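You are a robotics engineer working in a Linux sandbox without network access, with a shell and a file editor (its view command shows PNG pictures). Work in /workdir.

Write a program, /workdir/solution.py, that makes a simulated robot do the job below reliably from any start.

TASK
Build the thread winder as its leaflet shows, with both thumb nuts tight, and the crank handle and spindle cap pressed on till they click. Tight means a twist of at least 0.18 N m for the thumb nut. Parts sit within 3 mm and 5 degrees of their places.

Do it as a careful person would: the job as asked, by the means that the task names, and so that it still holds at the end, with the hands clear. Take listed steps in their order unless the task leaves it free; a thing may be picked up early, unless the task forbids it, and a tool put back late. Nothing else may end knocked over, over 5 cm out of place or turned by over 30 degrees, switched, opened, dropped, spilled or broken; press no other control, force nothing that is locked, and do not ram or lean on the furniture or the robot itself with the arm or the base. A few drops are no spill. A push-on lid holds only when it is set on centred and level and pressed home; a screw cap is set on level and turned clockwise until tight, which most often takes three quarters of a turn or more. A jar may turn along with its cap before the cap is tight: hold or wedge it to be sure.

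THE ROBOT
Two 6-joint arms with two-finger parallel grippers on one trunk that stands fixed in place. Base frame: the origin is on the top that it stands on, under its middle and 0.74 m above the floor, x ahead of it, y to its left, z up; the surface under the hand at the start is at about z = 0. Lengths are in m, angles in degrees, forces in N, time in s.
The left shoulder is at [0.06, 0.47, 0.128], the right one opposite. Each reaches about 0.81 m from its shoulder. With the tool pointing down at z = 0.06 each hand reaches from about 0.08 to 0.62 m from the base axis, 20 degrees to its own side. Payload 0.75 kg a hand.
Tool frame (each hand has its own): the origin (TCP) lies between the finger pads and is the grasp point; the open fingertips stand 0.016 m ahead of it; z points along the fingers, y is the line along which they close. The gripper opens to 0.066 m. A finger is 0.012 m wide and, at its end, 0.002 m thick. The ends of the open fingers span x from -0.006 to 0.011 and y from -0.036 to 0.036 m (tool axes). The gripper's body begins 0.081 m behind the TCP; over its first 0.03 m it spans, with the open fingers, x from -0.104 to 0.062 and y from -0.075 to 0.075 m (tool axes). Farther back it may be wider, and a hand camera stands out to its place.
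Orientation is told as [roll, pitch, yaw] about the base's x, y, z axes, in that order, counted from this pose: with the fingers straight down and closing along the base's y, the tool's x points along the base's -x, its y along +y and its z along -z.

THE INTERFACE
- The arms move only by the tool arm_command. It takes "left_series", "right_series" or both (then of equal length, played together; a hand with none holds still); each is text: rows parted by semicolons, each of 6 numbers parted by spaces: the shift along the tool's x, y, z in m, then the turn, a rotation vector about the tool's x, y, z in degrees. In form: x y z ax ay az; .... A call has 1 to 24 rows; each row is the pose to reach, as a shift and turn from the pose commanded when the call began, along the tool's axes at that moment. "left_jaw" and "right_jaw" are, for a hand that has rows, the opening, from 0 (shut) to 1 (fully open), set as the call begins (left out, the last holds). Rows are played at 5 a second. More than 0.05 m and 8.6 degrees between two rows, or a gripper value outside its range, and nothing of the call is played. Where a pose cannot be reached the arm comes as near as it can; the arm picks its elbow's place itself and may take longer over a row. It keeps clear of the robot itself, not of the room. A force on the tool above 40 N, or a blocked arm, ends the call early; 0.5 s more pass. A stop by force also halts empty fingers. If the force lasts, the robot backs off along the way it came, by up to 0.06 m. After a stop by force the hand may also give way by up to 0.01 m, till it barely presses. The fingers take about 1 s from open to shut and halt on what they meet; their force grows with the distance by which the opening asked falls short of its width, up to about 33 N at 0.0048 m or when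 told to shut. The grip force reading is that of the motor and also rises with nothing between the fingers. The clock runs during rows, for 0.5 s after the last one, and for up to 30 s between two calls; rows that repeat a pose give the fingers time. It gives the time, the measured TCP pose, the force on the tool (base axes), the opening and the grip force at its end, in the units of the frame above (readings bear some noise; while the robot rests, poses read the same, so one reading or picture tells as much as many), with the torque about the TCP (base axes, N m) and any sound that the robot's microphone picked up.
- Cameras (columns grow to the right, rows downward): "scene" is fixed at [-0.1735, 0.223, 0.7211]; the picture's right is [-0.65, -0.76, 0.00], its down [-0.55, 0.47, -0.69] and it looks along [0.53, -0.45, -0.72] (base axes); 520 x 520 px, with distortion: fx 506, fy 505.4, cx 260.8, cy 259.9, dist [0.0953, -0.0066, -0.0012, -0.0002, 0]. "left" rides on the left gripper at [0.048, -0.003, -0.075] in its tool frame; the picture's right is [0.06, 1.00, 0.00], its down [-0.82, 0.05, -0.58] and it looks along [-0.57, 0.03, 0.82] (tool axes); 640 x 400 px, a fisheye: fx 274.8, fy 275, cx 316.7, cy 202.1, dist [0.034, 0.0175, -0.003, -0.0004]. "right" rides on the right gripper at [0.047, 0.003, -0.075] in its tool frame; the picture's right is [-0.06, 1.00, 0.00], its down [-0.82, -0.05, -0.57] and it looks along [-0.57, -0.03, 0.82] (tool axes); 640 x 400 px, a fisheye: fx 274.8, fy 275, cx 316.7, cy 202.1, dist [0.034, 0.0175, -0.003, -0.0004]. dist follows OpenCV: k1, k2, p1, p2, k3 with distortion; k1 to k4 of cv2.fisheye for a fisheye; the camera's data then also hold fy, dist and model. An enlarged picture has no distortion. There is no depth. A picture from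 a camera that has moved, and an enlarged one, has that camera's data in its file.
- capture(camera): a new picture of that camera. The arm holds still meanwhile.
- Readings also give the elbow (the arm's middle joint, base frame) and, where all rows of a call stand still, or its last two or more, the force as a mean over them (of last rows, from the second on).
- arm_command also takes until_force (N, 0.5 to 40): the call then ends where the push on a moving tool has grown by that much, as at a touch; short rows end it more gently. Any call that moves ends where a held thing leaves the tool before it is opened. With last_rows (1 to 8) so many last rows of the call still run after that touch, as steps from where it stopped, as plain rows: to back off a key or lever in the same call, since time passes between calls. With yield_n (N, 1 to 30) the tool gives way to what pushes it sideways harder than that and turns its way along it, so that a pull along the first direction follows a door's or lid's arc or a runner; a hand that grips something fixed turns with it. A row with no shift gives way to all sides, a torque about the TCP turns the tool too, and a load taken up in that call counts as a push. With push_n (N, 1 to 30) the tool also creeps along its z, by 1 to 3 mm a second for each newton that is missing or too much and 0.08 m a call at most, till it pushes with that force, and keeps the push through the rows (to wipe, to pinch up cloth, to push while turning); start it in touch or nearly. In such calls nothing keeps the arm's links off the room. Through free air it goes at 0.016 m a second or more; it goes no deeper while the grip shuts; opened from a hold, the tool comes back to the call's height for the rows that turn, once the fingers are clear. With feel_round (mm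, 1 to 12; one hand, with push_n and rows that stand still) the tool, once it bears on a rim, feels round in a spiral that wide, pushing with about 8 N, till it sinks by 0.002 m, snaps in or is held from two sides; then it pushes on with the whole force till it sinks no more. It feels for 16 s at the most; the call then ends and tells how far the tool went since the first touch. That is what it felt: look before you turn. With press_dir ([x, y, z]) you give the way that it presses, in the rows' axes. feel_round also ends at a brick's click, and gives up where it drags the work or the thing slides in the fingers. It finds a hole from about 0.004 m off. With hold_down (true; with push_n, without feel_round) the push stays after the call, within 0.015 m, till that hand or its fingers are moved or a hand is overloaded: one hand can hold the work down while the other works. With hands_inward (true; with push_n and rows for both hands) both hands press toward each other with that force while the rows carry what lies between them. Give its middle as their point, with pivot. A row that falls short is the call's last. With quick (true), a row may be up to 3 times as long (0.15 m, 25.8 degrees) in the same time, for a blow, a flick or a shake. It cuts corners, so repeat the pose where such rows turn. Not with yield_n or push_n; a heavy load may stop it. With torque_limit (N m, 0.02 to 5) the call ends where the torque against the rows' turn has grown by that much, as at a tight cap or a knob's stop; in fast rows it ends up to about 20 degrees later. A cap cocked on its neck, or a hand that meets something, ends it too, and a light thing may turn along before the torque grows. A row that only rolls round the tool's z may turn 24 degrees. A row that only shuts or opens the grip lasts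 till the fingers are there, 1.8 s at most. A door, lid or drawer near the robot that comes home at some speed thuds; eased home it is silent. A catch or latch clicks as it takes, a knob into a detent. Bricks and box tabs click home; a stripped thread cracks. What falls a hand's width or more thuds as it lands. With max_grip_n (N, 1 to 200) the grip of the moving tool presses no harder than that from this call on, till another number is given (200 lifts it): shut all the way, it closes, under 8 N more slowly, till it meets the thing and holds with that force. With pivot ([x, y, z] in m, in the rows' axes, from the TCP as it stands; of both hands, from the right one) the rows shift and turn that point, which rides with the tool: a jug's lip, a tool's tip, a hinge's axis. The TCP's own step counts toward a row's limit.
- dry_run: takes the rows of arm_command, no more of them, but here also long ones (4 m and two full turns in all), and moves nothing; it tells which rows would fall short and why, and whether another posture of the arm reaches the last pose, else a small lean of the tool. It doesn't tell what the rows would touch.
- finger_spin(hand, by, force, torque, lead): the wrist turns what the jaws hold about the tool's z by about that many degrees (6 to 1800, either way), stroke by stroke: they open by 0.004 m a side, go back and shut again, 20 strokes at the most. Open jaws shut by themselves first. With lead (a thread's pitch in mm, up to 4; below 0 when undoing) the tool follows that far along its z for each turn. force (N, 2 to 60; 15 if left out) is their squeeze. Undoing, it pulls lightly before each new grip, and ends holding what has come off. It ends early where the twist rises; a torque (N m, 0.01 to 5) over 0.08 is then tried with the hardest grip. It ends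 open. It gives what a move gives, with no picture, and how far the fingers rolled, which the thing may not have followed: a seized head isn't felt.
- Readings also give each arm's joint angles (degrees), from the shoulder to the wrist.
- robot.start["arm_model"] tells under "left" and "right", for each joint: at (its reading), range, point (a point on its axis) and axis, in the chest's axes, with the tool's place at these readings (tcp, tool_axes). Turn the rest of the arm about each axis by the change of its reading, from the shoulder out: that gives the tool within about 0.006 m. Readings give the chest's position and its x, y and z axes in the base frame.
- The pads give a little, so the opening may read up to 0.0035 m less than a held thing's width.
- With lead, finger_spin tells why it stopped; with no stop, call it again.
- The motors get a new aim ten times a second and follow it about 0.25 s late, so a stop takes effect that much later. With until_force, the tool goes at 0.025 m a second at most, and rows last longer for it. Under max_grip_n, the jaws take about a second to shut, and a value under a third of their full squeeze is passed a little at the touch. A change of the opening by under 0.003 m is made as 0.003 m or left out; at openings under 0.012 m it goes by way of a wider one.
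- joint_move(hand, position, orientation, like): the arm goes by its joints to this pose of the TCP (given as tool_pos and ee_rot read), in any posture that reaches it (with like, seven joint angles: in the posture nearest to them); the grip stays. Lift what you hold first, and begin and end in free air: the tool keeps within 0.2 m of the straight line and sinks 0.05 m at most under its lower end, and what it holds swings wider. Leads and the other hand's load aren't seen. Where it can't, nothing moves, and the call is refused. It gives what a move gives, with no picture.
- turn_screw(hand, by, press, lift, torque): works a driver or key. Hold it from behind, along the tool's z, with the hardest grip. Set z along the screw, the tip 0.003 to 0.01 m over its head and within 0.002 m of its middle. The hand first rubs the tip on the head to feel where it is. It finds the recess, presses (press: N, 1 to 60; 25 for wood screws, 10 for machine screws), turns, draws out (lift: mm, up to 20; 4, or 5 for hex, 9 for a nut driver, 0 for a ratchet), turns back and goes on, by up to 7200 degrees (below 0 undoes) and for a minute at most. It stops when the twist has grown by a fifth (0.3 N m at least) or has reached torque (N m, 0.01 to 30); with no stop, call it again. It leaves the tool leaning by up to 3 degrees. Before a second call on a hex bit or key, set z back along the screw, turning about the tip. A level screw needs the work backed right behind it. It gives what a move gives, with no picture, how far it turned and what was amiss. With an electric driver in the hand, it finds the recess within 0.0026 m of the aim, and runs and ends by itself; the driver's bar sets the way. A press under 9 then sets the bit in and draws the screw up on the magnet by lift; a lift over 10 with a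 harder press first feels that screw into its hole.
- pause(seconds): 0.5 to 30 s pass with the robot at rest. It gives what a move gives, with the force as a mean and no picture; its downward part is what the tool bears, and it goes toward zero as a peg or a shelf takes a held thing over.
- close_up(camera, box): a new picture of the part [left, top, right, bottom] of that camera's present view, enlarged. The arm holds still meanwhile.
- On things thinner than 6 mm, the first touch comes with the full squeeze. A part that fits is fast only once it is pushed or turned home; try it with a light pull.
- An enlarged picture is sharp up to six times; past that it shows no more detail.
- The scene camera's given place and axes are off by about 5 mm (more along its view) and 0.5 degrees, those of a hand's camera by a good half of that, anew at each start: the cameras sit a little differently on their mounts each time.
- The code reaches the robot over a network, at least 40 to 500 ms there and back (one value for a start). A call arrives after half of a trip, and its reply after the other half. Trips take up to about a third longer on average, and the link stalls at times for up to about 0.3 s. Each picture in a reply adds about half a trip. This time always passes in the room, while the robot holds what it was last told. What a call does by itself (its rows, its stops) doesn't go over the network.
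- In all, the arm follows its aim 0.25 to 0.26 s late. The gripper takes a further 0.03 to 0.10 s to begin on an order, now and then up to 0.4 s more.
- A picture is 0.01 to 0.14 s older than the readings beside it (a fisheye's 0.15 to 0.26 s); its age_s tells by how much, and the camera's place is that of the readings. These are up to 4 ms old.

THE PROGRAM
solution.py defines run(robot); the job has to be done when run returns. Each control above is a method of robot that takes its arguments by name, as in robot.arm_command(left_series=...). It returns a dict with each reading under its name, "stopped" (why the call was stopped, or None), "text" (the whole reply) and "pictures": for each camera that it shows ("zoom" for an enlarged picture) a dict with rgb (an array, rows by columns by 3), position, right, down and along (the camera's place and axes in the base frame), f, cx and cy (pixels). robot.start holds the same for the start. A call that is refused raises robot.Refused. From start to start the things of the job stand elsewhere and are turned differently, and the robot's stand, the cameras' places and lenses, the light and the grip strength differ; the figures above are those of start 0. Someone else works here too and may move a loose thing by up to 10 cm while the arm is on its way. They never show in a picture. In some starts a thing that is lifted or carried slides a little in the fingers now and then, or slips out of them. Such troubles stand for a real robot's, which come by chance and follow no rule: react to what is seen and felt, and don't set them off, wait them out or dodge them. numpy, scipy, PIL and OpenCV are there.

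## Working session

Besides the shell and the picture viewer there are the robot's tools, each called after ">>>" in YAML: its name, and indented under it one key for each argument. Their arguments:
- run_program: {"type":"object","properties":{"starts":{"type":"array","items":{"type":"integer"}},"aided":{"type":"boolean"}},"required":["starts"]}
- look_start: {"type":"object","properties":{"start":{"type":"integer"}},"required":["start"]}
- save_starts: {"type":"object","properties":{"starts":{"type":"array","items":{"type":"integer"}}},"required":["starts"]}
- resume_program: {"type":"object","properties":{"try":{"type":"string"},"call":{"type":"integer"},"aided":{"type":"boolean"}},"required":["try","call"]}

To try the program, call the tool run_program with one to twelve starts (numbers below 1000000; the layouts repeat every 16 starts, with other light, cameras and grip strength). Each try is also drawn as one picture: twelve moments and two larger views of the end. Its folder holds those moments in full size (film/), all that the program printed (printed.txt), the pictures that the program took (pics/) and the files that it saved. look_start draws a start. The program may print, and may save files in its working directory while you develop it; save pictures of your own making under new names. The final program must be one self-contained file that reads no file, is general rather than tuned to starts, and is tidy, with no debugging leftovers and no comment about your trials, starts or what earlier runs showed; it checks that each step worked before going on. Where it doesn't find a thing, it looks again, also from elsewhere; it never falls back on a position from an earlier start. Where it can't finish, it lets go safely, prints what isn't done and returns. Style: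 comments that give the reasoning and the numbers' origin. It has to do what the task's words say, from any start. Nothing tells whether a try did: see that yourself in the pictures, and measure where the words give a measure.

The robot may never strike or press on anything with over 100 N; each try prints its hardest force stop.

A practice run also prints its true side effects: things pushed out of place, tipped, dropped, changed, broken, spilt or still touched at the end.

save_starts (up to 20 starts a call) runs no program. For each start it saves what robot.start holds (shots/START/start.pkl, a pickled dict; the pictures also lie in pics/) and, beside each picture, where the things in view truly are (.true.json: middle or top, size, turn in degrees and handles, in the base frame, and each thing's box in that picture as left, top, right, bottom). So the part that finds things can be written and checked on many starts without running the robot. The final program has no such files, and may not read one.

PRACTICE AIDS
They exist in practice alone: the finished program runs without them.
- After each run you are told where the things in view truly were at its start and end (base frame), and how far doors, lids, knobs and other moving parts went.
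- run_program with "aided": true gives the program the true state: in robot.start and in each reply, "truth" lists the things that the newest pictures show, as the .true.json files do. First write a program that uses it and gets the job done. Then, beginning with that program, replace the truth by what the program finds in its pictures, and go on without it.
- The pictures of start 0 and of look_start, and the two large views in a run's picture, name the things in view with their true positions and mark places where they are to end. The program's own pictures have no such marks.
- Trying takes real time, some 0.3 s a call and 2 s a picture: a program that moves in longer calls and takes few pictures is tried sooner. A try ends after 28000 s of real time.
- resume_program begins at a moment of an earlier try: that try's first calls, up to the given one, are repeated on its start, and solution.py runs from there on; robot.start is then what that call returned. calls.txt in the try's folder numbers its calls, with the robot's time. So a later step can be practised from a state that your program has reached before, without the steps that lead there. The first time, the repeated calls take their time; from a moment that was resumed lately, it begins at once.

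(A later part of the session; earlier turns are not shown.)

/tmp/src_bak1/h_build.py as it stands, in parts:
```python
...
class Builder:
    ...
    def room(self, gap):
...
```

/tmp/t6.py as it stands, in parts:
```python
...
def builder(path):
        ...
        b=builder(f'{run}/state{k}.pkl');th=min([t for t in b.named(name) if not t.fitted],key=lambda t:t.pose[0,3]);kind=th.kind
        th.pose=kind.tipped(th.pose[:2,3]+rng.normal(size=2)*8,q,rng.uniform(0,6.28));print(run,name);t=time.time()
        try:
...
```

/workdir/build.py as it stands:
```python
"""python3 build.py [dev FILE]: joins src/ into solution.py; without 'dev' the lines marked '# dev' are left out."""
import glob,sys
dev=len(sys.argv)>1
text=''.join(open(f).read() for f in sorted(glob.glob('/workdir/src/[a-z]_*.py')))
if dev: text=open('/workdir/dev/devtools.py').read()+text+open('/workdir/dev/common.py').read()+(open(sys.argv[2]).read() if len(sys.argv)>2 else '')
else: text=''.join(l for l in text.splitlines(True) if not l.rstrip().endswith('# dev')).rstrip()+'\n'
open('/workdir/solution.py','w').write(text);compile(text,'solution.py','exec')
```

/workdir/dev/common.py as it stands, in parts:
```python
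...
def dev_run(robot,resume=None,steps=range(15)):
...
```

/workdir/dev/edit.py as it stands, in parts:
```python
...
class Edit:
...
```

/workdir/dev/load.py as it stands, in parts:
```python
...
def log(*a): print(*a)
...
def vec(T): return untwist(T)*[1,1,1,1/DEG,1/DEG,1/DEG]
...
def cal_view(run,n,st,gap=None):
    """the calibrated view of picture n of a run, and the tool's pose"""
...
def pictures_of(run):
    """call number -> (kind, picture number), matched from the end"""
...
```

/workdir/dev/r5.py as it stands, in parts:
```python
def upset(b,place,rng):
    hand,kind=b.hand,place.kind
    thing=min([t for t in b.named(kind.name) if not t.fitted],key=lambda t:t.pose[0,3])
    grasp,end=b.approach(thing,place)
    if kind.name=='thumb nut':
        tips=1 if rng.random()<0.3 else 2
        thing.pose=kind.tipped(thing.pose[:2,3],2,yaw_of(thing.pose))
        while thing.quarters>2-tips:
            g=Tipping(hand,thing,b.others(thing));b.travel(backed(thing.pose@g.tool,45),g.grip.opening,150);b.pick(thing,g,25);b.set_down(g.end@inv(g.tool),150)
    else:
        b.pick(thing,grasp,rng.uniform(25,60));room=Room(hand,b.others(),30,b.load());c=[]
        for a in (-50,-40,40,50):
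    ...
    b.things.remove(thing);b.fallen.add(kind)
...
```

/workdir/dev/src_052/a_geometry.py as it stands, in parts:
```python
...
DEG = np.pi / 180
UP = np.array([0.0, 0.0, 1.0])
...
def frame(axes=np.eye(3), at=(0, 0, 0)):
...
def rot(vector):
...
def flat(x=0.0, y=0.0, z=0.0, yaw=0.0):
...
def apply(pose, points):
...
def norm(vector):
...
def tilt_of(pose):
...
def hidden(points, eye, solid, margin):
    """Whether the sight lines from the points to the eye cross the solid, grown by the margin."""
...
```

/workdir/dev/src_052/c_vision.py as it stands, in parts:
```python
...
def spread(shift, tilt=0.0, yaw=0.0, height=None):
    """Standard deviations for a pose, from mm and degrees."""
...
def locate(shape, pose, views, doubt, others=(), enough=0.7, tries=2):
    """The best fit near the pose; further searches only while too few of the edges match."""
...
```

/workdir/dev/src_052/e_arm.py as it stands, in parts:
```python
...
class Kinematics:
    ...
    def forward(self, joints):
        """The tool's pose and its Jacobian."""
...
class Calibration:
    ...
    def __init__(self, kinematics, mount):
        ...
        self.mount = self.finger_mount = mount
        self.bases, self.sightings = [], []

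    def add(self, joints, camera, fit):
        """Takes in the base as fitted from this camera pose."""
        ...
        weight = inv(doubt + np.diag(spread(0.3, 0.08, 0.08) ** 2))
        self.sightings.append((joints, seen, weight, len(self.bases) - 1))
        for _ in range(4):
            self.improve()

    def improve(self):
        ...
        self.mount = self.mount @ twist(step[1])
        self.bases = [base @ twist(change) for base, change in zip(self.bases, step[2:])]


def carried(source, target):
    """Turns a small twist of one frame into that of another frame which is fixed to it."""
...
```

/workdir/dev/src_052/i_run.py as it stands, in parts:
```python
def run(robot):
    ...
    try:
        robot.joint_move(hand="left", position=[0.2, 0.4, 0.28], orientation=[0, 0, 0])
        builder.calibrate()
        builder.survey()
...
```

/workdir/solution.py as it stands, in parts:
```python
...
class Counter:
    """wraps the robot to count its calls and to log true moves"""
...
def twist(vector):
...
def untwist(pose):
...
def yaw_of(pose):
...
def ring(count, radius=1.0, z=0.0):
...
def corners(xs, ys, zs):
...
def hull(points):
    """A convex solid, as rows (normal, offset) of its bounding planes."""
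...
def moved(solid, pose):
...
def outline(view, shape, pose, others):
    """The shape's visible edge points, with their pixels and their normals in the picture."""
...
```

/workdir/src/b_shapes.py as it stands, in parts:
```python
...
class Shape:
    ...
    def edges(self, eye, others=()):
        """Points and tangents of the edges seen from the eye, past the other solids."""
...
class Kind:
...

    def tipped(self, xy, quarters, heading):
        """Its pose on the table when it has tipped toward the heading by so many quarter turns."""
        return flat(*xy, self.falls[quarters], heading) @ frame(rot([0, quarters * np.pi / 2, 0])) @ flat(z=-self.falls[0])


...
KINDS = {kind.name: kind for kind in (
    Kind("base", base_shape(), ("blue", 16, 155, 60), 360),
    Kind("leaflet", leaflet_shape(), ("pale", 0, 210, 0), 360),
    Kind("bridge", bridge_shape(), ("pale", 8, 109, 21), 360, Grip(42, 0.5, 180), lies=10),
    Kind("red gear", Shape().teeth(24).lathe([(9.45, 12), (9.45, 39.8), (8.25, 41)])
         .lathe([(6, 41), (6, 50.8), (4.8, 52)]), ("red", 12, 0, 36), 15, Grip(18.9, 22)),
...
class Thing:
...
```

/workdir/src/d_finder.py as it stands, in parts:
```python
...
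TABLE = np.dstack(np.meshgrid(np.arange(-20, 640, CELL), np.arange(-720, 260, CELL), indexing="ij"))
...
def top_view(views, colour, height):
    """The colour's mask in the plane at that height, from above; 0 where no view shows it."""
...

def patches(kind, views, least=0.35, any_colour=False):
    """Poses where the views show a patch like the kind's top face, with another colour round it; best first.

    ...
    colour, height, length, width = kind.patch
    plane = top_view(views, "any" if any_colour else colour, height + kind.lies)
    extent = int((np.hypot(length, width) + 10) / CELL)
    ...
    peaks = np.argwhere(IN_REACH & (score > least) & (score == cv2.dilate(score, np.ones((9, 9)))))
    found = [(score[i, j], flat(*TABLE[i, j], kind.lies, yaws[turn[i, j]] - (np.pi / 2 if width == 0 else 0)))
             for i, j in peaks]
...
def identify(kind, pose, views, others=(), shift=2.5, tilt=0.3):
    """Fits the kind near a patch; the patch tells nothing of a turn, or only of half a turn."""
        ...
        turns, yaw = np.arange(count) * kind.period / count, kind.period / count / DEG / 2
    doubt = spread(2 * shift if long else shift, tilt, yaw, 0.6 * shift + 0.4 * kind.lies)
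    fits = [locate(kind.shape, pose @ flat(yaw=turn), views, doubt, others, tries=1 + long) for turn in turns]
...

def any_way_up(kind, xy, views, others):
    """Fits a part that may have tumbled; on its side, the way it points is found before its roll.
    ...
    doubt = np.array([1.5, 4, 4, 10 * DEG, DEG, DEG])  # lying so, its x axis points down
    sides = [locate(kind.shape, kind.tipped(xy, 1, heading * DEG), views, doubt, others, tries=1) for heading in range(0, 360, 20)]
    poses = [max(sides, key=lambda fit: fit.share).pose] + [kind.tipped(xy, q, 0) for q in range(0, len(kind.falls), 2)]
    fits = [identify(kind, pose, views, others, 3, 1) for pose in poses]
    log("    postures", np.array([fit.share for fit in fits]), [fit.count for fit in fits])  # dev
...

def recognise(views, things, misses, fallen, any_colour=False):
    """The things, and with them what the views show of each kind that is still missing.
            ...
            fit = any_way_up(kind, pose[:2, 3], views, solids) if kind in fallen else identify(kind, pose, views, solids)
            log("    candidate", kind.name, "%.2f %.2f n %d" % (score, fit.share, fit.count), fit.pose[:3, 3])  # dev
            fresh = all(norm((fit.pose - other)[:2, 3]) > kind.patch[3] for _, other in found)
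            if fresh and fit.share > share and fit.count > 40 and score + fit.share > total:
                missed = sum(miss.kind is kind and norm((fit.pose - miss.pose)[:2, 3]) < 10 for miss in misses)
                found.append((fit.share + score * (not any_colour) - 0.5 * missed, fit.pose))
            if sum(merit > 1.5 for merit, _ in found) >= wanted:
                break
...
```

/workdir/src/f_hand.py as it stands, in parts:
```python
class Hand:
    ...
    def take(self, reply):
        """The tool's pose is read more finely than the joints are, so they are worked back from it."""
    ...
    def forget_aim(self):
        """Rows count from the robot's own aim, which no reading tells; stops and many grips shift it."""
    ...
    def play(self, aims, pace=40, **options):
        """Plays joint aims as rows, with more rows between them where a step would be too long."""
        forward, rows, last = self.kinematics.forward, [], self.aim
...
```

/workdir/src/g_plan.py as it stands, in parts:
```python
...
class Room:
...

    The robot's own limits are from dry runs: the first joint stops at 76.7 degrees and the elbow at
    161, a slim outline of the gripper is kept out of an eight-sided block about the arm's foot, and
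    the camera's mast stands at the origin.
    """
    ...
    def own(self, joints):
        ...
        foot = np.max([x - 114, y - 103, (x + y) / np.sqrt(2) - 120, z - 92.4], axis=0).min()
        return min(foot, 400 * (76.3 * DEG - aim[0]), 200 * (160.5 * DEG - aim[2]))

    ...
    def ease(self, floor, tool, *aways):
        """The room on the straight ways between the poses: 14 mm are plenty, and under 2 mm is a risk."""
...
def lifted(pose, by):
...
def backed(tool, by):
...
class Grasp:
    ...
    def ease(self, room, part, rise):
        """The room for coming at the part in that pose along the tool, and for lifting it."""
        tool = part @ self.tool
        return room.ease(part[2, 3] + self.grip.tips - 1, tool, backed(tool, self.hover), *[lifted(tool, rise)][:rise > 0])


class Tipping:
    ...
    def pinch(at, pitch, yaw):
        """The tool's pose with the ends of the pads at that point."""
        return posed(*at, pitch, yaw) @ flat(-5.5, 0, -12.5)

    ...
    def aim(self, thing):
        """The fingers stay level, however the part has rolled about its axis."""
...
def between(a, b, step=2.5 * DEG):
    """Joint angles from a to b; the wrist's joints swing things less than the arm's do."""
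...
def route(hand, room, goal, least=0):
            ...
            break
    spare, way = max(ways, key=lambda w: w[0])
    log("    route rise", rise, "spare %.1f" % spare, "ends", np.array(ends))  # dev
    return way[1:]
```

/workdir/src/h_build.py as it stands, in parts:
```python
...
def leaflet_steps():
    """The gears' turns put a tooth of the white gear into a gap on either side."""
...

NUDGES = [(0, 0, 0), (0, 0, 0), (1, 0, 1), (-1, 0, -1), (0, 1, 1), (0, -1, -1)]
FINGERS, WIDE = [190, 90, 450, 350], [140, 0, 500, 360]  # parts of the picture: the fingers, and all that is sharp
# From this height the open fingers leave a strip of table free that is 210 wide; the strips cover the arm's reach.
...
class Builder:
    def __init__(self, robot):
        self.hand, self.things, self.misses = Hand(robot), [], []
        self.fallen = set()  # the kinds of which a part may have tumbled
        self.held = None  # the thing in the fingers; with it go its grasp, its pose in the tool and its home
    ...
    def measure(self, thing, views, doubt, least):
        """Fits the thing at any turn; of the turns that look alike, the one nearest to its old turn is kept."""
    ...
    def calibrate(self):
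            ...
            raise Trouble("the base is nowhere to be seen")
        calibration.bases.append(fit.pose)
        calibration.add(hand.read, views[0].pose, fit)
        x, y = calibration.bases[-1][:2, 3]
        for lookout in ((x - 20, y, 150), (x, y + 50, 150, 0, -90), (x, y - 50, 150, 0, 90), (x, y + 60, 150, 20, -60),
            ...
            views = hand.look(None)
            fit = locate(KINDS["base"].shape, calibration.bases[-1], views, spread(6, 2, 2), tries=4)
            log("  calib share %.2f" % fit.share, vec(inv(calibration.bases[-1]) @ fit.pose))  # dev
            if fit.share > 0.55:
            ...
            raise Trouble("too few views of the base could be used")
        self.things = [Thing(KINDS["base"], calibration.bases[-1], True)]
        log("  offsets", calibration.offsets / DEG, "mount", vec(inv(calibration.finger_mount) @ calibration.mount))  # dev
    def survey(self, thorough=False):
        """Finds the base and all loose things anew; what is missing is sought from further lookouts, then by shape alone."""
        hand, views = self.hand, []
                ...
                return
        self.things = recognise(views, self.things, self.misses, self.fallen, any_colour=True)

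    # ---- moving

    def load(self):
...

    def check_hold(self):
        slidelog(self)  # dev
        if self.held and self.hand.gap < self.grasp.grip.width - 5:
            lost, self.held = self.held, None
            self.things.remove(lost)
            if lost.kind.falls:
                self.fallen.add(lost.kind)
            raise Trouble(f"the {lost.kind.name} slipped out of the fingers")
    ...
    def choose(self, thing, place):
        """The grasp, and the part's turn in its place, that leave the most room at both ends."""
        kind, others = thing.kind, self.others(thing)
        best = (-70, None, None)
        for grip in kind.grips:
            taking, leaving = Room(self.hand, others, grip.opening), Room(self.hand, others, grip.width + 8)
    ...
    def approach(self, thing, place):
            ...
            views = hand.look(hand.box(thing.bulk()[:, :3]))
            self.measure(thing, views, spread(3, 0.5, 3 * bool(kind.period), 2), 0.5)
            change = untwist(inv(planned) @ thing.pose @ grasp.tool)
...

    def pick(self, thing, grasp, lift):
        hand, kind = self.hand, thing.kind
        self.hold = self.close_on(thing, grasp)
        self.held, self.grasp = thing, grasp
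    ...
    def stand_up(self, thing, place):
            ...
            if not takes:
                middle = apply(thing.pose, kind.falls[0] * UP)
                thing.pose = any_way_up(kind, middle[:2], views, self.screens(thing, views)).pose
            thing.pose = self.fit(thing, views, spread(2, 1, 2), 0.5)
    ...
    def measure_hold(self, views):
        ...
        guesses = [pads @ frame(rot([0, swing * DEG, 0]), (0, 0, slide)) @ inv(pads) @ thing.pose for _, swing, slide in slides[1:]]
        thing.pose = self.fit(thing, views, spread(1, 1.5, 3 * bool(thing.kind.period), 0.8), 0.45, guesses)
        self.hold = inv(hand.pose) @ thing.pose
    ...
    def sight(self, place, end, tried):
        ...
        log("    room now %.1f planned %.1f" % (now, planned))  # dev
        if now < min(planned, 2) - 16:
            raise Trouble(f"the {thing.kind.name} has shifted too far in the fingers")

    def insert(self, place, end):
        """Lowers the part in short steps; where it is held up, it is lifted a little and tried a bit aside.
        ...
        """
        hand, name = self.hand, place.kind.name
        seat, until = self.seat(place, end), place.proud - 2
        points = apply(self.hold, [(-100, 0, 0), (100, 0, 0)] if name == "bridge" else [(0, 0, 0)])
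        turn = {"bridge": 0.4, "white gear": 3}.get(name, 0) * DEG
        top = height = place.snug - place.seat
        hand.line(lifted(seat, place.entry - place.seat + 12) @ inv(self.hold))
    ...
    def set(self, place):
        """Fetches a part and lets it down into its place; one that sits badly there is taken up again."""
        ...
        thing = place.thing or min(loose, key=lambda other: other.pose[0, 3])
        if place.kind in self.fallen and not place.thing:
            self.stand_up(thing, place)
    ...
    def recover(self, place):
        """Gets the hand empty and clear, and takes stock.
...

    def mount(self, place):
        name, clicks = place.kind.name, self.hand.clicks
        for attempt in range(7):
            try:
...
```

```bash
cd /workdir; for s in 164 167; do grep -B9 -m1 "UPSET failed" runs/054_start$s/log.txt | cut -c1-200; done; grep -B14 -m1 "TROUBLE crank" runs/054_start165/log.txt | cut -c1-200; cat runs/054_start*/log.txt | grep "settle \[" | sed 's/sag.*//' | tr -d '[]' | awk '$NF>2.5' | head -30
```

```text
  tipping thumb nut quarters 2 tips True first 5.9 40 137 best 12.4 [440.   -60.    13.   -50.   317.31] from [440.06 -59.8    4.99]
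    route rise 150 spare 13.1 ends [29.01 31.11]
      play 18 t 447.9 F [-8.5, -16.6, -6.5] gap 44.3 off [-0.25 -1.27  1.39  0.24 -0.72  0.93] 
      play 17 t 452.0 F [-2.2, -4.2, 0.0] gap 44.3 off [-0.   -0.6   0.97 -0.11 -0.57  0.41] 
      play 3 t 453.3 F [-0.6, -2.4, 0.1] gap 44.3 off [-0.02 -0.02 -0.11  0.02 -0.01  0.  ] 
      play 6 t 455.2 F [6.1, 15.1, 2.9] gap 44.6 off [ 0.5  -0.15  0.16 -0.29  0.02  0.04] 
      play 3 t 456.5 F [-2.3, -0.4, 1.0] gap 44.5 off [ 0.33 -0.2  -0.    0.2   0.06  0.05] 
    settle [4.07 3.79] sag [ 0.2   1.02  0.89  0.23 -0.05 -0.05]
      play 6 t 458.4 F [4.9, 10.6, 0.7] gap 44.3 off [-0.23  0.18 -0.14  0.1  -0.27  0.12] 
UPSET failed the fingers do not get at the thumb nut
      play 3 t 461.4 F [-3.4, -2.1, 2.8] gap 44.6 off [ 0.36  0.   -0.32 -0.11  0.19 -0.21] 
      play 3 t 462.9 F [-2.0, 2.1, 4.3] gap 44.6 off [ 0.29  0.01 -0.46  0.15  0.22 -0.16] 
      play 3 t 464.3 F [-3.3, -0.6, 3.8] gap 44.6 off [ 0.35 -0.18 -0.   -0.27 -0.17  0.1 ] 
      play 3 t 465.7 F [-1.2, 3.8, 5.2] gap 44.6 off [ 0.34  0.05 -0.41 -0.08  0.26  0.05] 
      play 3 t 467.1 F [-3.1, -1.0, 3.3] gap 44.3 off [ 0.3  -0.19 -0.03 -0.15 -0.18  0.13] 
      play 3 t 468.5 F [-3.3, -0.8, 4.0] gap 44.3 off [ 0.3  -0.08 -0.23 -0.06  0.03  0.11] 
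      play 3 t 469.9 F [1.6, 8.3, 4.6] gap 44.6 off [ 0.3  -0.16 -0.07 -0.15 -0.17  0.12] 
    settle [3.2  3.46 3.47 3.49 3.45 3.4  3.31 3.25 3.38] sag [ 0.9   0.61  0.37  0.06  0.17 -0.07]
      play 6 t 471.9 F [-1.9, -2.7, -1.3] gap 44.3 off [-0.88  0.52  0.3   0.18 -0.31  0.01] 
UPSET failed the fingers do not get at the thumb nut
  placed core [-0.29 -0.19  0.12  0.21 -0.24  0.  ]
=== step 9 crank call 871 t 1482.5 cpu 119
  choose crank score 3.1 grip,pitch,turn,end,src,dst [  1.   -15.   120.     0.    14.    13.84] at [ 169.73 -498.36   -0.2 ]
    route rise 75 spare 1.8 ends [11.34 24.26]
      play 16 t 1490.7 F [1.5, 0.1, -0.3] gap 36.6 off [ 0.48 -0.62 -0.28 -0.11  0.24  0.33] 
    fit crank 1 share 0.86 n 193 moved [-0.52 -0.66  2.47  0.3   0.17 -0.23] sd [0.2  0.11 0.51 0.36 0.35 0.24]
    snap 77 crank
      play 3 t 1493.3 F [-2.9, 1.2, -0.8] gap 36.6 off [ 0.07 -0.98  0.11  0.14 -0.04  0.1 ] 
  TRUE MOVE crank [ 186. -486.   19.] -> [ 203. -534.   19.] call 878
      play 6 t 1495.2 F [3.6, 1.5, -1.6] gap 36.6 off [ 0.15 -0.04 -0.21  0.03  0.11  0.25] 
      play 3 t 1496.4 F [-0.2, -0.4, -3.7] gap 36.6 off [-0.1  -0.1   0.24  0.04 -0.39 -0.07] 
    settle [1.28 0.3 ] sag [-0.01  0.51  0.51  0.04 -0.02 -0.02]
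      play 1 t 1497.6 F [-2.3, -2.2, -1.8] gap 0.0 off [-0.05 -0.14  0.16  0.08 -0.13  0.04] 
  gripped 0.0 15.5
  TROUBLE crank the fingers missed the crank call 880
    settle 4.07 3.79 
    settle 2.72 2.81 2.56 2.61 2.57 2.51 2.51 2.51 2.51 
    settle 7.26 4.23 3.25 
    settle 3.2  3.46 3.47 3.49 3.45 3.4  3.31 3.25 3.38 
    settle 3.54 
```

```bash
cd /workdir; cat > /tmp/p.py <<'EOF'
import sys; sys.path.insert(0,'dev'); from edit import Edit
with Edit('b_shapes.py') as e:
    e.rep('''    def tipped(self, xy, quarters, heading):
        """Its pose on the table when it has tipped toward the heading by so many quarter turns."""
        return flat(*xy, self.falls[quarters], heading) @ frame(rot([0, quarters * np.pi / 2, 0])) @ flat(z=-self.falls[0])
''','''    def tipped(self, spot, quarters, heading):
        """Its pose on that spot when it has tipped toward the heading by so many quarter turns."""
        middle = flat(*spot + self.falls[quarters] * UP, heading)
        return middle @ frame(rot([0, quarters * np.pi / 2, 0])) @ flat(z=-self.falls[0])
''')
with Edit('d_finder.py') as e:
    e.rep('def patches(kind, views, least=0.35, any_colour=False):','def patches(kind, views, least=0.35, any_colour=False, floor=0):')
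    e.rep('''    plane = top_view(views, "any" if any_colour else colour, height + kind.lies)''','''    level = floor + kind.lies
    plane = top_view(views, "any" if any_colour else colour, level + height)''')
    e.rep('flat(*TABLE[i, j], kind.lies, yaws','flat(*TABLE[i, j], level, yaws')
    e.rep('0.6 * shift + 0.4 * kind.lies)','0.6 * shift + 0.4 * kind.lies + 0.15 * tilt)')
    e.rep('def any_way_up(kind, xy, views, others):','def any_way_up(kind, spot, views, others):')
    e.rep('''    sides = [locate(kind.shape, kind.tipped(xy, 1, heading * DEG), views, doubt, others, tries=1) for heading in range(0, 360, 20)]
    poses = [max(sides, key=lambda fit: fit.share).pose] + [kind.tipped(xy, q, 0) for q in range(0, len(kind.falls), 2)]
''','''    sides = [locate(kind.shape, kind.tipped(spot, 1, heading * DEG), views, doubt, others, tries=1)
             for heading in range(0, 360, 20)]
    poses = [max(sides, key=lambda fit: fit.share).pose]
    poses += [kind.tipped(spot, quarters, 0) for quarters in range(0, len(kind.falls), 2)]
''')
    e.between('def recognise(','            log("    candidate"','''def recognise(views, things, misses, fallen, any_colour=False, floor=0):
    """The things, and with them what the views show of each kind that is still missing.

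    A patch's score and the share of matching edges sum to 1.3 to 1.9 for a part, and seldom to
    more than 1.2 for what only looks like it. Without the colour's help, nearly all rests on the edges.
    The misses are places where a closer look did not find what was expected; others go before them.
    The fallen kinds need not be upright. Only they are sought on a floor above the table, where they
    may also lean on something.
    """
    things, (tries, share, total) = list(things), (9, 0.65, 1.05) if any_colour else (4, 0.47, 1.2)
    if floor:
        tries, total = 9, 1.0
    for kind in fallen if floor else KINDS.values():
        wanted, found = kind.count - sum(thing.kind is kind for thing in things), []
        solids = [solid for thing in things for solid in thing.solids()]
        free = [(score, pose) for score, pose in (patches(kind, views, 0.35, any_colour, floor) if wanted > 0 else ())
                if not any(hidden(pose[None, :3, 3] + UP, pose[:3, 3] + 300 * UP, solid, 0)[0] for solid in solids)]
        for score, pose in free[:wanted + tries]:
            if kind in fallen and kind.falls:
                fit = any_way_up(kind, pose[:3, 3], views, solids)
            else:
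                fit = identify(kind, pose, views, solids, tilt=20 if floor else 0.3)
''')
    e.rep('''            if fresh and fit.share > share and fit.count > 40 and score + fit.share > total:
                missed = sum(miss.kind is kind and norm((fit.pose - miss.pose)[:2, 3]) < 10 for miss in misses)
''','''            missed = sum(miss.kind is kind and norm((fit.pose - miss.pose)[:2, 3]) < 10 for miss in misses)
            if fresh and fit.share > share and fit.count > 40 and score + fit.share > total and not (floor and missed):
''')
with Edit('g_plan.py') as e:
    e.rep('''        tool = part @ self.tool
        return room.ease(part[2, 3] + self.grip.tips - 1, tool, backed(tool, self.hover), *[lifted(tool, rise)][:rise > 0])''','''        tool = part @ self.tool
        lowest = part[2, 3] + self.grip.tips - self.grip.opening / 2 * np.sin(tilt_of(part))
        return room.ease(lowest, tool, backed(tool, self.hover), *[lifted(tool, rise)][:rise > 0])''')
    e.rep('''    The robot's own limits are from dry runs: the first joint stops at 76.7 degrees and the elbow at
    161, a slim outline of the gripper is kept out of an eight-sided block about the arm's foot, and
    the camera's mast stands at the origin.''','''    The robot's own limits are from dry runs: the first joint stops at 76.7 degrees and the elbow at
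    161 (at 156 with the forearm rolled), a slim outline of the gripper is kept out of an eight-sided
    block about the arm's foot, and the camera's mast stands at the origin.''')
    e.rep('200 * (160.5 * DEG - aim[2]))','200 * ((160.5 - 6 * np.sin(aim[3]) ** 2) * DEG - aim[2]))')
    e.rep('flat(-5.5, 0, -12.5)','flat(-5.5, 0, -13.5)')
with Edit('h_build.py') as e:
    e.rep('''        self.fallen = set()  # the kinds of which a part may have tumbled''','''        self.fallen = set()  # the kinds of which a part has slipped out of the fingers''')
    e.rep('''        """Finds the base and all loose things anew; what is missing is sought from further lookouts, then by shape alone."""''','''        """Finds the base and all loose things anew.

        What is missing is sought from further lookouts, then by its shape alone, and last on the base's plate.
        """''')
    e.rep('''self.fallen, any_colour=True)
''','''self.fallen, any_colour=True)
        self.things = recognise(views, self.things, self.misses, self.fallen, floor=16)
''')
    e.rep('''            if lost.kind.falls:
                self.fallen.add(lost.kind)''','''            self.fallen.add(lost.kind)''')
    e.rep('''            self.measure(thing, views, spread(3, 0.5, 3 * bool(kind.period), 2), 0.5)''','''            leaning = 0.2 * tilt_of(thing.pose) / DEG
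            self.measure(thing, views, spread(3, 0.5 + leaning, 3 * bool(kind.period), 2), 0.5)''')
    e.rep('''                middle = apply(thing.pose, kind.falls[0] * UP)
                thing.pose = any_way_up(kind, middle[:2], views''','''                spot = apply(thing.pose, kind.falls[0] * UP) - kind.falls[thing.quarters] * UP
                thing.pose = any_way_up(kind, spot, views''')
    e.rep('if place.kind in self.fallen and not place.thing:','if place.kind in self.fallen and place.kind.falls and not place.thing:')
EOF
python3 /tmp/p.py; sed -i 's/kind.tipped(thing.pose\[:2,3\],/kind.tipped(thing.pose[:3,3],/' dev/r5.py; sed -i 's/th.pose\[:2,3\]+rng.normal(size=2)\*8/np.r_[th.pose[:2,3]+rng.normal(size=2)*8,0]/' /tmp/t6.py
cat > /tmp/t7.py <<'EOF'
exec(open('/workdir/dev/load.py').read())
exec(open('/tmp/t6.py').read().split('rng=')[0])
run='runs/054_start167';st=pickle.load(open(run+'/state12.pkl','rb'))
P=pictures_of(run);cs=[c for c in sorted(P) if 863<c<896]
views=[cal_view(run,P[c][1],st,66)[0] for c in cs]
b=builder(run+'/state12.pkl');b.things=[t for t in b.things if t.fitted or t.kind.name!='tension disc']
t=time.time();b.things=recognise(views,b.things,[],{KINDS['tension disc']},floor=16);print(time.time()-t,vec(b.things[-1].pose),b.things[-1].kind.name)
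print(b.choose(b.things[-1],leaflet_steps()[12]))
EOF
python3 /tmp/t7.py
```

```text
    candidate tension disc 0.62 0.13 n 368 [239.59 -71.19  13.1 ]
    candidate tension disc 0.61 0.62 n 424 [ 242.75 -332.96   21.25]
    candidate tension disc 0.50 0.11 n 353 [153.79 -92.08  10.97]
    candidate tension disc 0.47 0.19 n 514 [ 268.57 -160.54   12.57]
    candidate tension disc 0.47 0.15 n 604 [ 279.05 -213.99   15.47]
    candidate tension disc 0.46 0.37 n 388 [ 173.98 -170.97   14.06]
    candidate tension disc 0.45 0.14 n 365 [ 249.4  -105.11   14.93]
    candidate tension disc 0.44 0.22 n 223 [ 167.83 -131.1    23.7 ]
    candidate tension disc 0.42 0.10 n 356 [ 158.98 -116.07   15.3 ]
    candidate tension disc 0.41 0.33 n 486 [ 515.84 -394.95   16.06]
3.567209243774414 [ 242.75 -332.96   21.25  -15.32   11.26   -0.1 ] tension disc
  choose tension disc score -2.3 grip,pitch,turn,end,src,dst [  0.   -15.   240.   210.     2.02  13.82] at [ 242.75 -332.96   21.25]
(<__main__.Grasp object at 0x7fa949fcae10>, np.float64(3.6651914291880923))
```

```bash
cd /workdir; cat > dev/r6.py <<'EOF'
_mount=Builder.mount
def mount(self,place):
    if not self.fallen:
        self.things=[t for t in self.things if t.fitted or t.kind is not place.kind];self.fallen.add(place.kind);self.hand.forget_aim();self.recover(place)
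    _mount(self,place)
Builder.mount=mount
def run(robot): dev_run(robot,'/workdir/runs/054_start167/state12.pkl')
EOF
python3 build.py dev dev/r6.py; sed -n 860,866p runs/054_start167/calls.txt | cut -c1-100
```

```text
860 1627.0 s arm_command
861 1628.2 s arm_command
862 1629.9 s arm_command
863 1635.9 s arm_command
864 1637.1 s arm_command
865 1639.2 s arm_command
866 1640.2 s joint_move
```

>>> resume_program:
  try: "054_start167"
  call: 863
  aided: true

```text
start 167: the program ran to its end; ended at 1891 s after 137 calls; force stops 0; side effects: none; picture: runs/055_start167/film.png
truly, at the start (base frame, m): winder base middle [0.221, -0.215, 0.033], turned -75.0 degrees; large red gear middle [0.196, 0.023, 0.026], turned -99.0 degrees; white gear middle [0.336, 0.014, 0.006], turned -100.0 degrees; green spindle gear middle [0.446, 0.086, 0.05], turned -78.0 degrees; bridge plate middle [0.385, -0.201, 0.014], turned -99.0 degrees; spacer sleeve middle [0.433, -0.039, 0.009], turned -102.0 degrees; spacer sleeve middle [0.396, -0.051, 0.009], turned -99.0 degrees; empty yellow core middle [0.414, -0.406, 0.031], turned -93.0 degrees; thread guide middle [0.339, -0.451, 0.036], turned -107.0 degrees; tension disc middle [0.395, -0.347, 0.005], turned -113.0 degrees; tension disc middle [0.463, -0.389, 0.005], turned -82.0 degrees; teal thread spool middle [0.43, -0.473, 0.046], turned -95.0 degrees; thumb nut middle [0.456, -0.149, 0.007], turned 75.0 degrees; thumb nut middle [0.46, -0.206, 0.007], turned 76.0 degrees; crank handle middle [0.226, -0.44, 0.019], turned -76.0 degrees; spindle cap middle [0.296, -0.492, 0.008], turned 86.0 degrees
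truly, at the end (base frame, m): winder base middle [0.221, -0.215, 0.033], turned -75.0 degrees; large red gear middle [0.2, -0.135, 0.044], turned -113.0 degrees; white gear middle [0.216, -0.193, 0.024], turned 116.0 degrees; green spindle gear middle [0.226, -0.234, 0.068], turned -61.0 degrees; bridge plate middle [0.211, -0.176, 0.037], turned -75.0 degrees; spacer sleeve middle [0.236, -0.27, 0.024], turned -73.0 degrees; spacer sleeve middle [0.187, -0.082, 0.024], turned -40.0 degrees; empty yellow core middle [0.226, -0.233, 0.076], turned -109.0 degrees; thread guide middle [0.204, -0.312, 0.052], turned -76.0 degrees; tension disc middle [0.22, -0.351, 0.021], turned -144.0 degrees; tension disc middle [0.22, -0.351, 0.03], turned -88.0 degrees; teal thread spool middle [0.282, -0.327, 0.062], turned -66.0 degrees; thumb nut middle [0.187, -0.082, 0.047], turned -118.0 degrees; thumb nut middle [0.236, -0.27, 0.047], turned -30.0 degrees; crank handle middle [0.196, -0.117, 0.078], turned -75.0 degrees; spindle cap middle [0.226, -0.234, 0.116], turned 85.0 degrees
all in place
```

```bash
cd /workdir; grep -v "snap\|play\|route\|candidate" runs/055_start167/log.txt | head -24 | cut -c1-200
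```

```text
=== step 12 tension disc call 852 t 1635.9 cpu 1
    fit base 1 share 0.66 n 1870 moved [ 0.72 -0.67 -1.04  0.05 -0.08  0.07] sd [0.16 0.1  0.32 0.09 0.09 0.06]
  survey: missing ['tension disc'] [('rest', 395.0, -204.0), ('leaflet', 513.0, -198.0), ('spool', 438.0, -477.0), ('thread guide', 347.0, -454.0)]
  choose tension disc score -1.6 grip,pitch,turn,end,src,dst [  0.   -22.   240.   210.     4.37  13.88] at [ 242.93 -333.13   20.72]
    fit tension disc 1 share 0.94 n 96 moved [ 0.13  0.36  2.58 -2.01  0.65 -0.  ] sd [0.33 0.29 0.65 2.04 2.51 0.  ]
    settle [2.09 1.37 1.14 0.94] sag [ 0.01  0.68  0.59  0.01 -0.12  0.  ]
  gripped 28.400000000000002 32.3
    vantage 32 cost 0.35 (28, 0, 0)
  SLIDE tension disc 3.7 true [0.246, -0.345, 0.058] [0.053, 0.062] in travel call 898 gap 28.400000000000002
    fit tension disc 1 share 0.77 n 79 moved [ 0.89  1.21 -0.12  0.12 -0.66 -0.  ] sd [0.19 0.17 0.41 1.28 1.32 0.  ]
    fit base 1 share 0.72 n 426 moved [-0.27  0.3   0.51  0.2   0.    0.07] sd [0.14 0.26 0.5  0.2  0.2  0.12]
    room now 9.5 planned 9.9
    settle [1.22 1.02 0.39] sag [-0.02  0.58  0.38 -0.01 -0.1  -0.02]
    down 15.5 [ 0.01  0.22 14.93  0.07  0.06 -0.02]
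    down 11.0 [ 0.07  0.09 11.38  0.02 -0.03  0.06]
    down 6.5 [ 0.14  0.14  6.62  0.1  -0.1   0.09]
    down 2.0 [-0.03  0.26  1.87  0.28 -0.01  0.09]
    down -2.0 [ 0.21 -0.31  0.93  0.05  0.01  0.05]
    fit tension disc 1 share 0.66 n 79 moved [ 0.01  0.02  0.1   0.15 -0.06  0.  ] sd [0.19 0.17 0.39 1.29 1.32 0.  ]
  down [ 0.22 -0.28  1.04  0.2  -0.05  0.05]
    fit base 1 share 0.71 n 445 moved [-0.24  0.03  0.08  0.    0.04 -0.07] sd [0.17 0.26 0.53 0.21 0.22 0.13]
    fit tension disc 1 share 0.86 n 88 moved [-0.16 -0.45  0.53  0.02 -0.26 -0.  ] sd [0.15 0.17 0.68 0.95 0.95 0.  ]
  placed tension disc [-0.16 -0.46  1.56  0.02 -0.26  0.05]
=== step 13 thread guide call 917 t 1765.9 cpu 24
```

```bash
cd /workdir; python3 build.py; wc -l solution.py; awk 'length>120 {print FILENAME":"FNR": "length": "$0}' solution.py | cut -c1-200; cat > /tmp/unused.py <<'EOF'
import ast,sys,builtins,collections
src=open('/workdir/solution.py').read();tree=ast.parse(src)
loads=collections.Counter(n.id for n in ast.walk(tree) if isinstance(n,ast.Name) and isinstance(n.ctx,ast.Load))
attrs=collections.Counter(n.attr for n in ast.walk(tree) if isinstance(n,ast.Attribute) and isinstance(n.ctx,ast.Load))
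for f in ast.walk(tree):
    if isinstance(f,(ast.FunctionDef,ast.ClassDef)) and not loads[f.name] and not attrs[f.name] and not f.name.startswith('__'): print('unused def',f.name)
    if isinstance(f,ast.FunctionDef):
        L={n.id for n in ast.walk(f) if isinstance(n,ast.Name) and isinstance(n.ctx,ast.Load)}
        for n in ast.walk(f):
            if isinstance(n,ast.Name) and isinstance(n.ctx,ast.Store) and n.id not in L and n.id!='_': print('unused var',f.name,n.id,n.lineno)
            if isinstance(n,ast.arg) and n.arg not in L and n.arg not in('self','_'): print('unused arg',f.name,n.arg)
    if isinstance(f,ast.Attribute) and isinstance(f.ctx,ast.Store) and not attrs[f.attr]: print('unused attr',f.attr,f.lineno)
stores={n.id for n in ast.walk(tree) if isinstance(n,ast.Name) and isinstance(n.ctx,ast.Store)}|{n.arg for n in ast.walk(tree) if isinstance(n,ast.arg)}|{n.name for n in ast.walk(tree) if isinstance(n,(ast.FunctionDef,ast.ClassDef,ast.ExceptHandler))}|{(a.asname or a.name) for n in ast.walk(tree) if isinstance(n,(ast.Import,ast.ImportFrom)) for a in n.names}
print('undefined',[k for k in loads if k not in stores and not hasattr(builtins,k)])
print('unused globals',[n.id for s in tree.body if isinstance(s,ast.Assign) for n in ast.walk(s) if isinstance(n,ast.Name) and isinstance(n.ctx,ast.Store) and not loads[n.id]])
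EOF
python3 /tmp/unused.py
```

```text
1804 solution.py
solution.py:291: 125:         shape.solids.append(hull([middle + (6.93 + r) * spoke + (x, 0, 0) for spoke in (u, v) for r, x, _ in ring(8, 1.75)]))
solution.py:783: 127:         doubts = np.concatenate([np.full(6, 3 * DEG), spread(0.5, 0.3, 0.3)] + [spread(1e3, 0.05, 1e3, 0.5)] * len(self.bases))
solution.py:884: 128:             self.take(self.robot.arm_command(right_series="; ".join(" ".join(f"{v:.6f}" for v in s) for s in steps), **options))
solution.py:949: 123:         aim = joints - self.calibration.offsets - self.sag - force * self.kinematics.forward(joints)[1][2] / self.STIFFNESS
solution.py:1213: 121: LOOKOUTS = [(270, -220, 270, 15), (330, -220, 250, -10), (270, -35, 235, 10), (270, -420, 270, 15), (280, -560, 270, 10)]
solution.py:1436: 121:         """Opens the fingers and draws them back along the tool; if the arm cannot do that, it takes them up and away."""
solution.py:1508: 127:             points, _, normals = outline(hand.lens, host.kind.shape, host.pose, [moved(solid, pose) for solid in own] + around)
solution.py:1520: 141:         slides = sorted(corners([0], (0, -12, 12, -24, 24, -36, 36), (0, 4, 8, 12, 16, 20, 24, -4)), key=lambda s: abs(s[1]) / 2 + abs(s[2]))
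solution.py:1521: 132:         guesses = [pads @ frame(rot([0, swing * DEG, 0]), (0, 0, slide)) @ inv(pads) @ thing.pose for _, swing, slide in slides[1:]]
unused var route spare 1173
unused var set hand 1622
undefined []
unused globals []
```

```bash
cd /workdir; cat > /tmp/p.py <<'EOF'
import sys; sys.path.insert(0,'dev'); from edit import Edit
with Edit('b_shapes.py') as e:
    e.rep('''        shape.solids.append(hull([middle + (6.93 + r) * spoke + (x, 0, 0) for spoke in (u, v) for r, x, _ in ring(8, 1.75)]))
''','''        ends = [middle + (6.93 + r) * spoke + (x, 0, 0) for spoke in (u, v) for r, x, _ in ring(8, 1.75)]
        shape.solids.append(hull(ends))
''')
with Edit('e_arm.py') as e:
    e.rep('''        doubts = np.concatenate([np.full(6, 3 * DEG), spread(0.5, 0.3, 0.3)] + [spread(1e3, 0.05, 1e3, 0.5)] * len(self.bases))
        known = [self.offsets, untwist(inv(self.finger_mount) @ self.mount)]
        known += [untwist(inv(flat(b[0, 3], b[1, 3], 0, yaw_of(b))) @ b) for b in self.bases]
        normal, pull = np.diag(doubts ** -2), -np.concatenate(known) / doubts ** 2
        for joints, seen, weight, index in self.sightings:
            tool, jacobian = self.kinematics.forward(joints + self.offsets)
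            camera, base = tool @ self.mount, self.bases[index]
            error = untwist(inv(camera) @ base @ seen)
            effect = np.zeros((6, len(doubts)))
            effect[:, :6] = carried(frame(at=tool[:3, 3]), camera) @ jacobian
            effect[:, 6:12] = np.eye(6)
            effect[:, 12 + 6 * index:18 + 6 * index] = -carried(base, camera)
''','''        doubts = np.r_[np.full(6, 3 * DEG), spread(0.5, 0.3, 0.3), spread(1e3, 0.05, 1e3, 0.5)]
        level = flat(*self.base[:2, 3], 0, yaw_of(self.base))
        known = np.r_[self.offsets, untwist(inv(self.finger_mount) @ self.mount), untwist(inv(level) @ self.base)]
        normal, pull = np.diag(doubts ** -2), -known / doubts ** 2
        for joints, seen, weight in self.sightings:
            tool, jacobian = self.kinematics.forward(joints + self.offsets)
            camera = tool @ self.mount
            error = untwist(inv(camera) @ self.base @ seen)
            effect = np.c_[carried(frame(at=tool[:3, 3]), camera) @ jacobian, np.eye(6), -carried(self.base, camera)]
''')
    e.rep('self.bases, self.sightings = [], []','self.base, self.sightings = None, []')
    e.rep('''        self.sightings.append((joints, seen, weight, len(self.bases) - 1))
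''','''        self.sightings.append((joints, seen, weight))
        self.base = fit.pose if self.base is None else self.base
''')
    e.rep('''        self.bases = [base @ twist(change) for base, change in zip(self.bases, step[2:])]
''','''        self.base = self.base @ twist(step[2])
''')
with Edit('f_hand.py') as e:
    e.rep('''            self.take(self.robot.arm_command(right_series="; ".join(" ".join(f"{v:.6f}" for v in s) for s in steps), **options))
''','''            series = "; ".join(" ".join(f"{value:.6f}" for value in step) for step in steps)
            self.take(self.robot.arm_command(right_series=series, **options))
''')
    e.rep('''        """Plays joint aims as rows, with more rows between them where a step would be too long."""''',
          '''        """Plays joint aims as rows, with more rows between them to stay under the 50 mm and 8.6 degrees allowed."""''')
    e.rep('''        aim = joints - self.calibration.offsets - self.sag - force * self.kinematics.forward(joints)[1][2] / self.STIFFNESS
''','''        give = force * self.kinematics.forward(joints)[1][2] / self.STIFFNESS
        aim = joints - self.calibration.offsets - self.sag - give
''')
with Edit('g_plan.py') as e:
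    e.rep('''    spare, way = max(ways, key=lambda w: w[0])
    log("    route rise", rise, "spare %.1f" % spare, "ends", np.array(ends))  # dev
    return way[1:]
''','''    log("    route rise", rise, "spare %.1f" % max(w[0] for w in ways), "ends", np.array(ends))  # dev
    return max(ways, key=lambda way: way[0])[1][1:]
''')
with Edit('h_build.py') as e:
    e.rep('''LOOKOUTS = [(270, -220, 270, 15), (330, -220, 250, -10), (270, -35, 235, 10), (270, -420, 270, 15), (280, -560, 270, 10)]''',
'''LOOKOUTS = [(270, -220, 270, 15), (330, -220, 250, -10), (270, -35, 235, 10),
            (270, -420, 270, 15), (280, -560, 270, 10)]''')
    e.rep('''"""Opens the fingers and draws them back along the tool; if the arm cannot do that, it takes them up and away."""''',
          '''"""Opens the fingers and draws them back along the tool or, if the arm cannot do that, up and away."""''')
    e.rep('''            points, _, normals = outline(hand.lens, host.kind.shape, host.pose, [moved(solid, pose) for solid in own] + around)
''','''            screens = [moved(solid, pose) for solid in own] + around
            points, _, normals = outline(hand.lens, host.kind.shape, host.pose, screens)
''')
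    e.between('''        slides = sorted(corners([0]''','''        thing.pose = self.fit(thing, views, spread(1, 1.5''','''        slips = [(swing, slide) for swing in (0, -12, 12, -24, 24, -36, 36) for slide in (0, 4, 8, 12, 16, 20, 24, -4)]
        slips.sort(key=lambda slip: abs(slip[0]) / 2 + abs(slip[1]))
        guesses = [pads @ frame(rot([0, swing * DEG, 0]), (0, 0, slide)) @ inv(pads) @ thing.pose
                   for swing, slide in slips[1:]]
''')
    e.rep('''        hand, name = self.hand, place.kind.name
        loose =''','''        name = place.kind.name
        loose =''')
    e.rep('''        calibration.bases.append(fit.pose)
''','')
    e.rep('x, y = calibration.bases[-1][:2, 3]','x, y = calibration.base[:2, 3]')
    e.rep('locate(KINDS["base"].shape, calibration.bases[-1], views','locate(KINDS["base"].shape, calibration.base, views')
    e.rep('vec(inv(calibration.bases[-1]) @ fit.pose)','vec(inv(calibration.base) @ fit.pose)')
    e.rep('Thing(KINDS["base"], calibration.bases[-1], True)','Thing(KINDS["base"], calibration.base, True)')
    e.rep('''NUDGES = [(0, 0, 0), (0, 0, 0), (1, 0, 1), (-1, 0, -1), (0, 1, 1), (0, -1, -1)]
''','''# The tries at a pin, as x, y and the way of a small turn: twice as measured, then 1 mm to each side.
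NUDGES = [(0, 0, 0), (0, 0, 0), (1, 0, 1), (-1, 0, -1), (0, 1, 1), (0, -1, -1)]
''')
    e.rep('''        """The grasp, and the part's turn in its place, that leave the most room at both ends."""''',
'''        """The grasp, and the part's turn in its place, that leave the most room at both ends.

        A lean costs 1 mm of room for every 4 degrees, so that the tool stands upright where it can.
        """''')
    e.rep('''    def check_hold(self):
''','''    def check_hold(self):
        """Fingers that have lost their part close on nothing."""
''')
    e.rep('''    def pick(self, thing, grasp, lift):
''','''    def pick(self, thing, grasp, lift):
        """Grasps and lifts the part; the sticks under the bridge come to light only now."""
''')
    e.rep('''    def mount(self, place):
''','''    def mount(self, place):
        """Does one step of the leaflet; after a trouble it takes stock and goes on from what is done."""
''')
    e.rep('''        turn = {"bridge": 0.4, "white gear": 3}.get(name, 0) * DEG
''','''        turn = {"bridge": 0.4, "white gear": 3}.get(name, 0) * DEG  # 0.7 mm at a stud, 1.3 mm at a tooth
''')
    e.rep('''        if now < min(planned, 2) - 16:
''','''        if now < min(planned, 2) - 16:  # on this scale, that is an overlap of 2 mm
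''')
with Edit('i_run.py') as e:
    e.rep('''        robot.joint_move(hand="left", position=[0.2, 0.4, 0.28], orientation=[0, 0, 0])
''','''        # The right arm reaches everything, so the left one only gets out of its way.
        robot.joint_move(hand="left", position=[0.2, 0.4, 0.28], orientation=[0, 0, 0])
''')
EOF
python3 /tmp/p.py; python3 build.py; awk 'length>120 {print FNR": "length": "$0}' solution.py | cut -c1-200; python3 /tmp/unused.py; grep -n "bases" src/*.py dev/common.py dev/devtools.py dev/load.py; python3 build.py dev dev/r5.py
```

```text
undefined []
unused globals []
```

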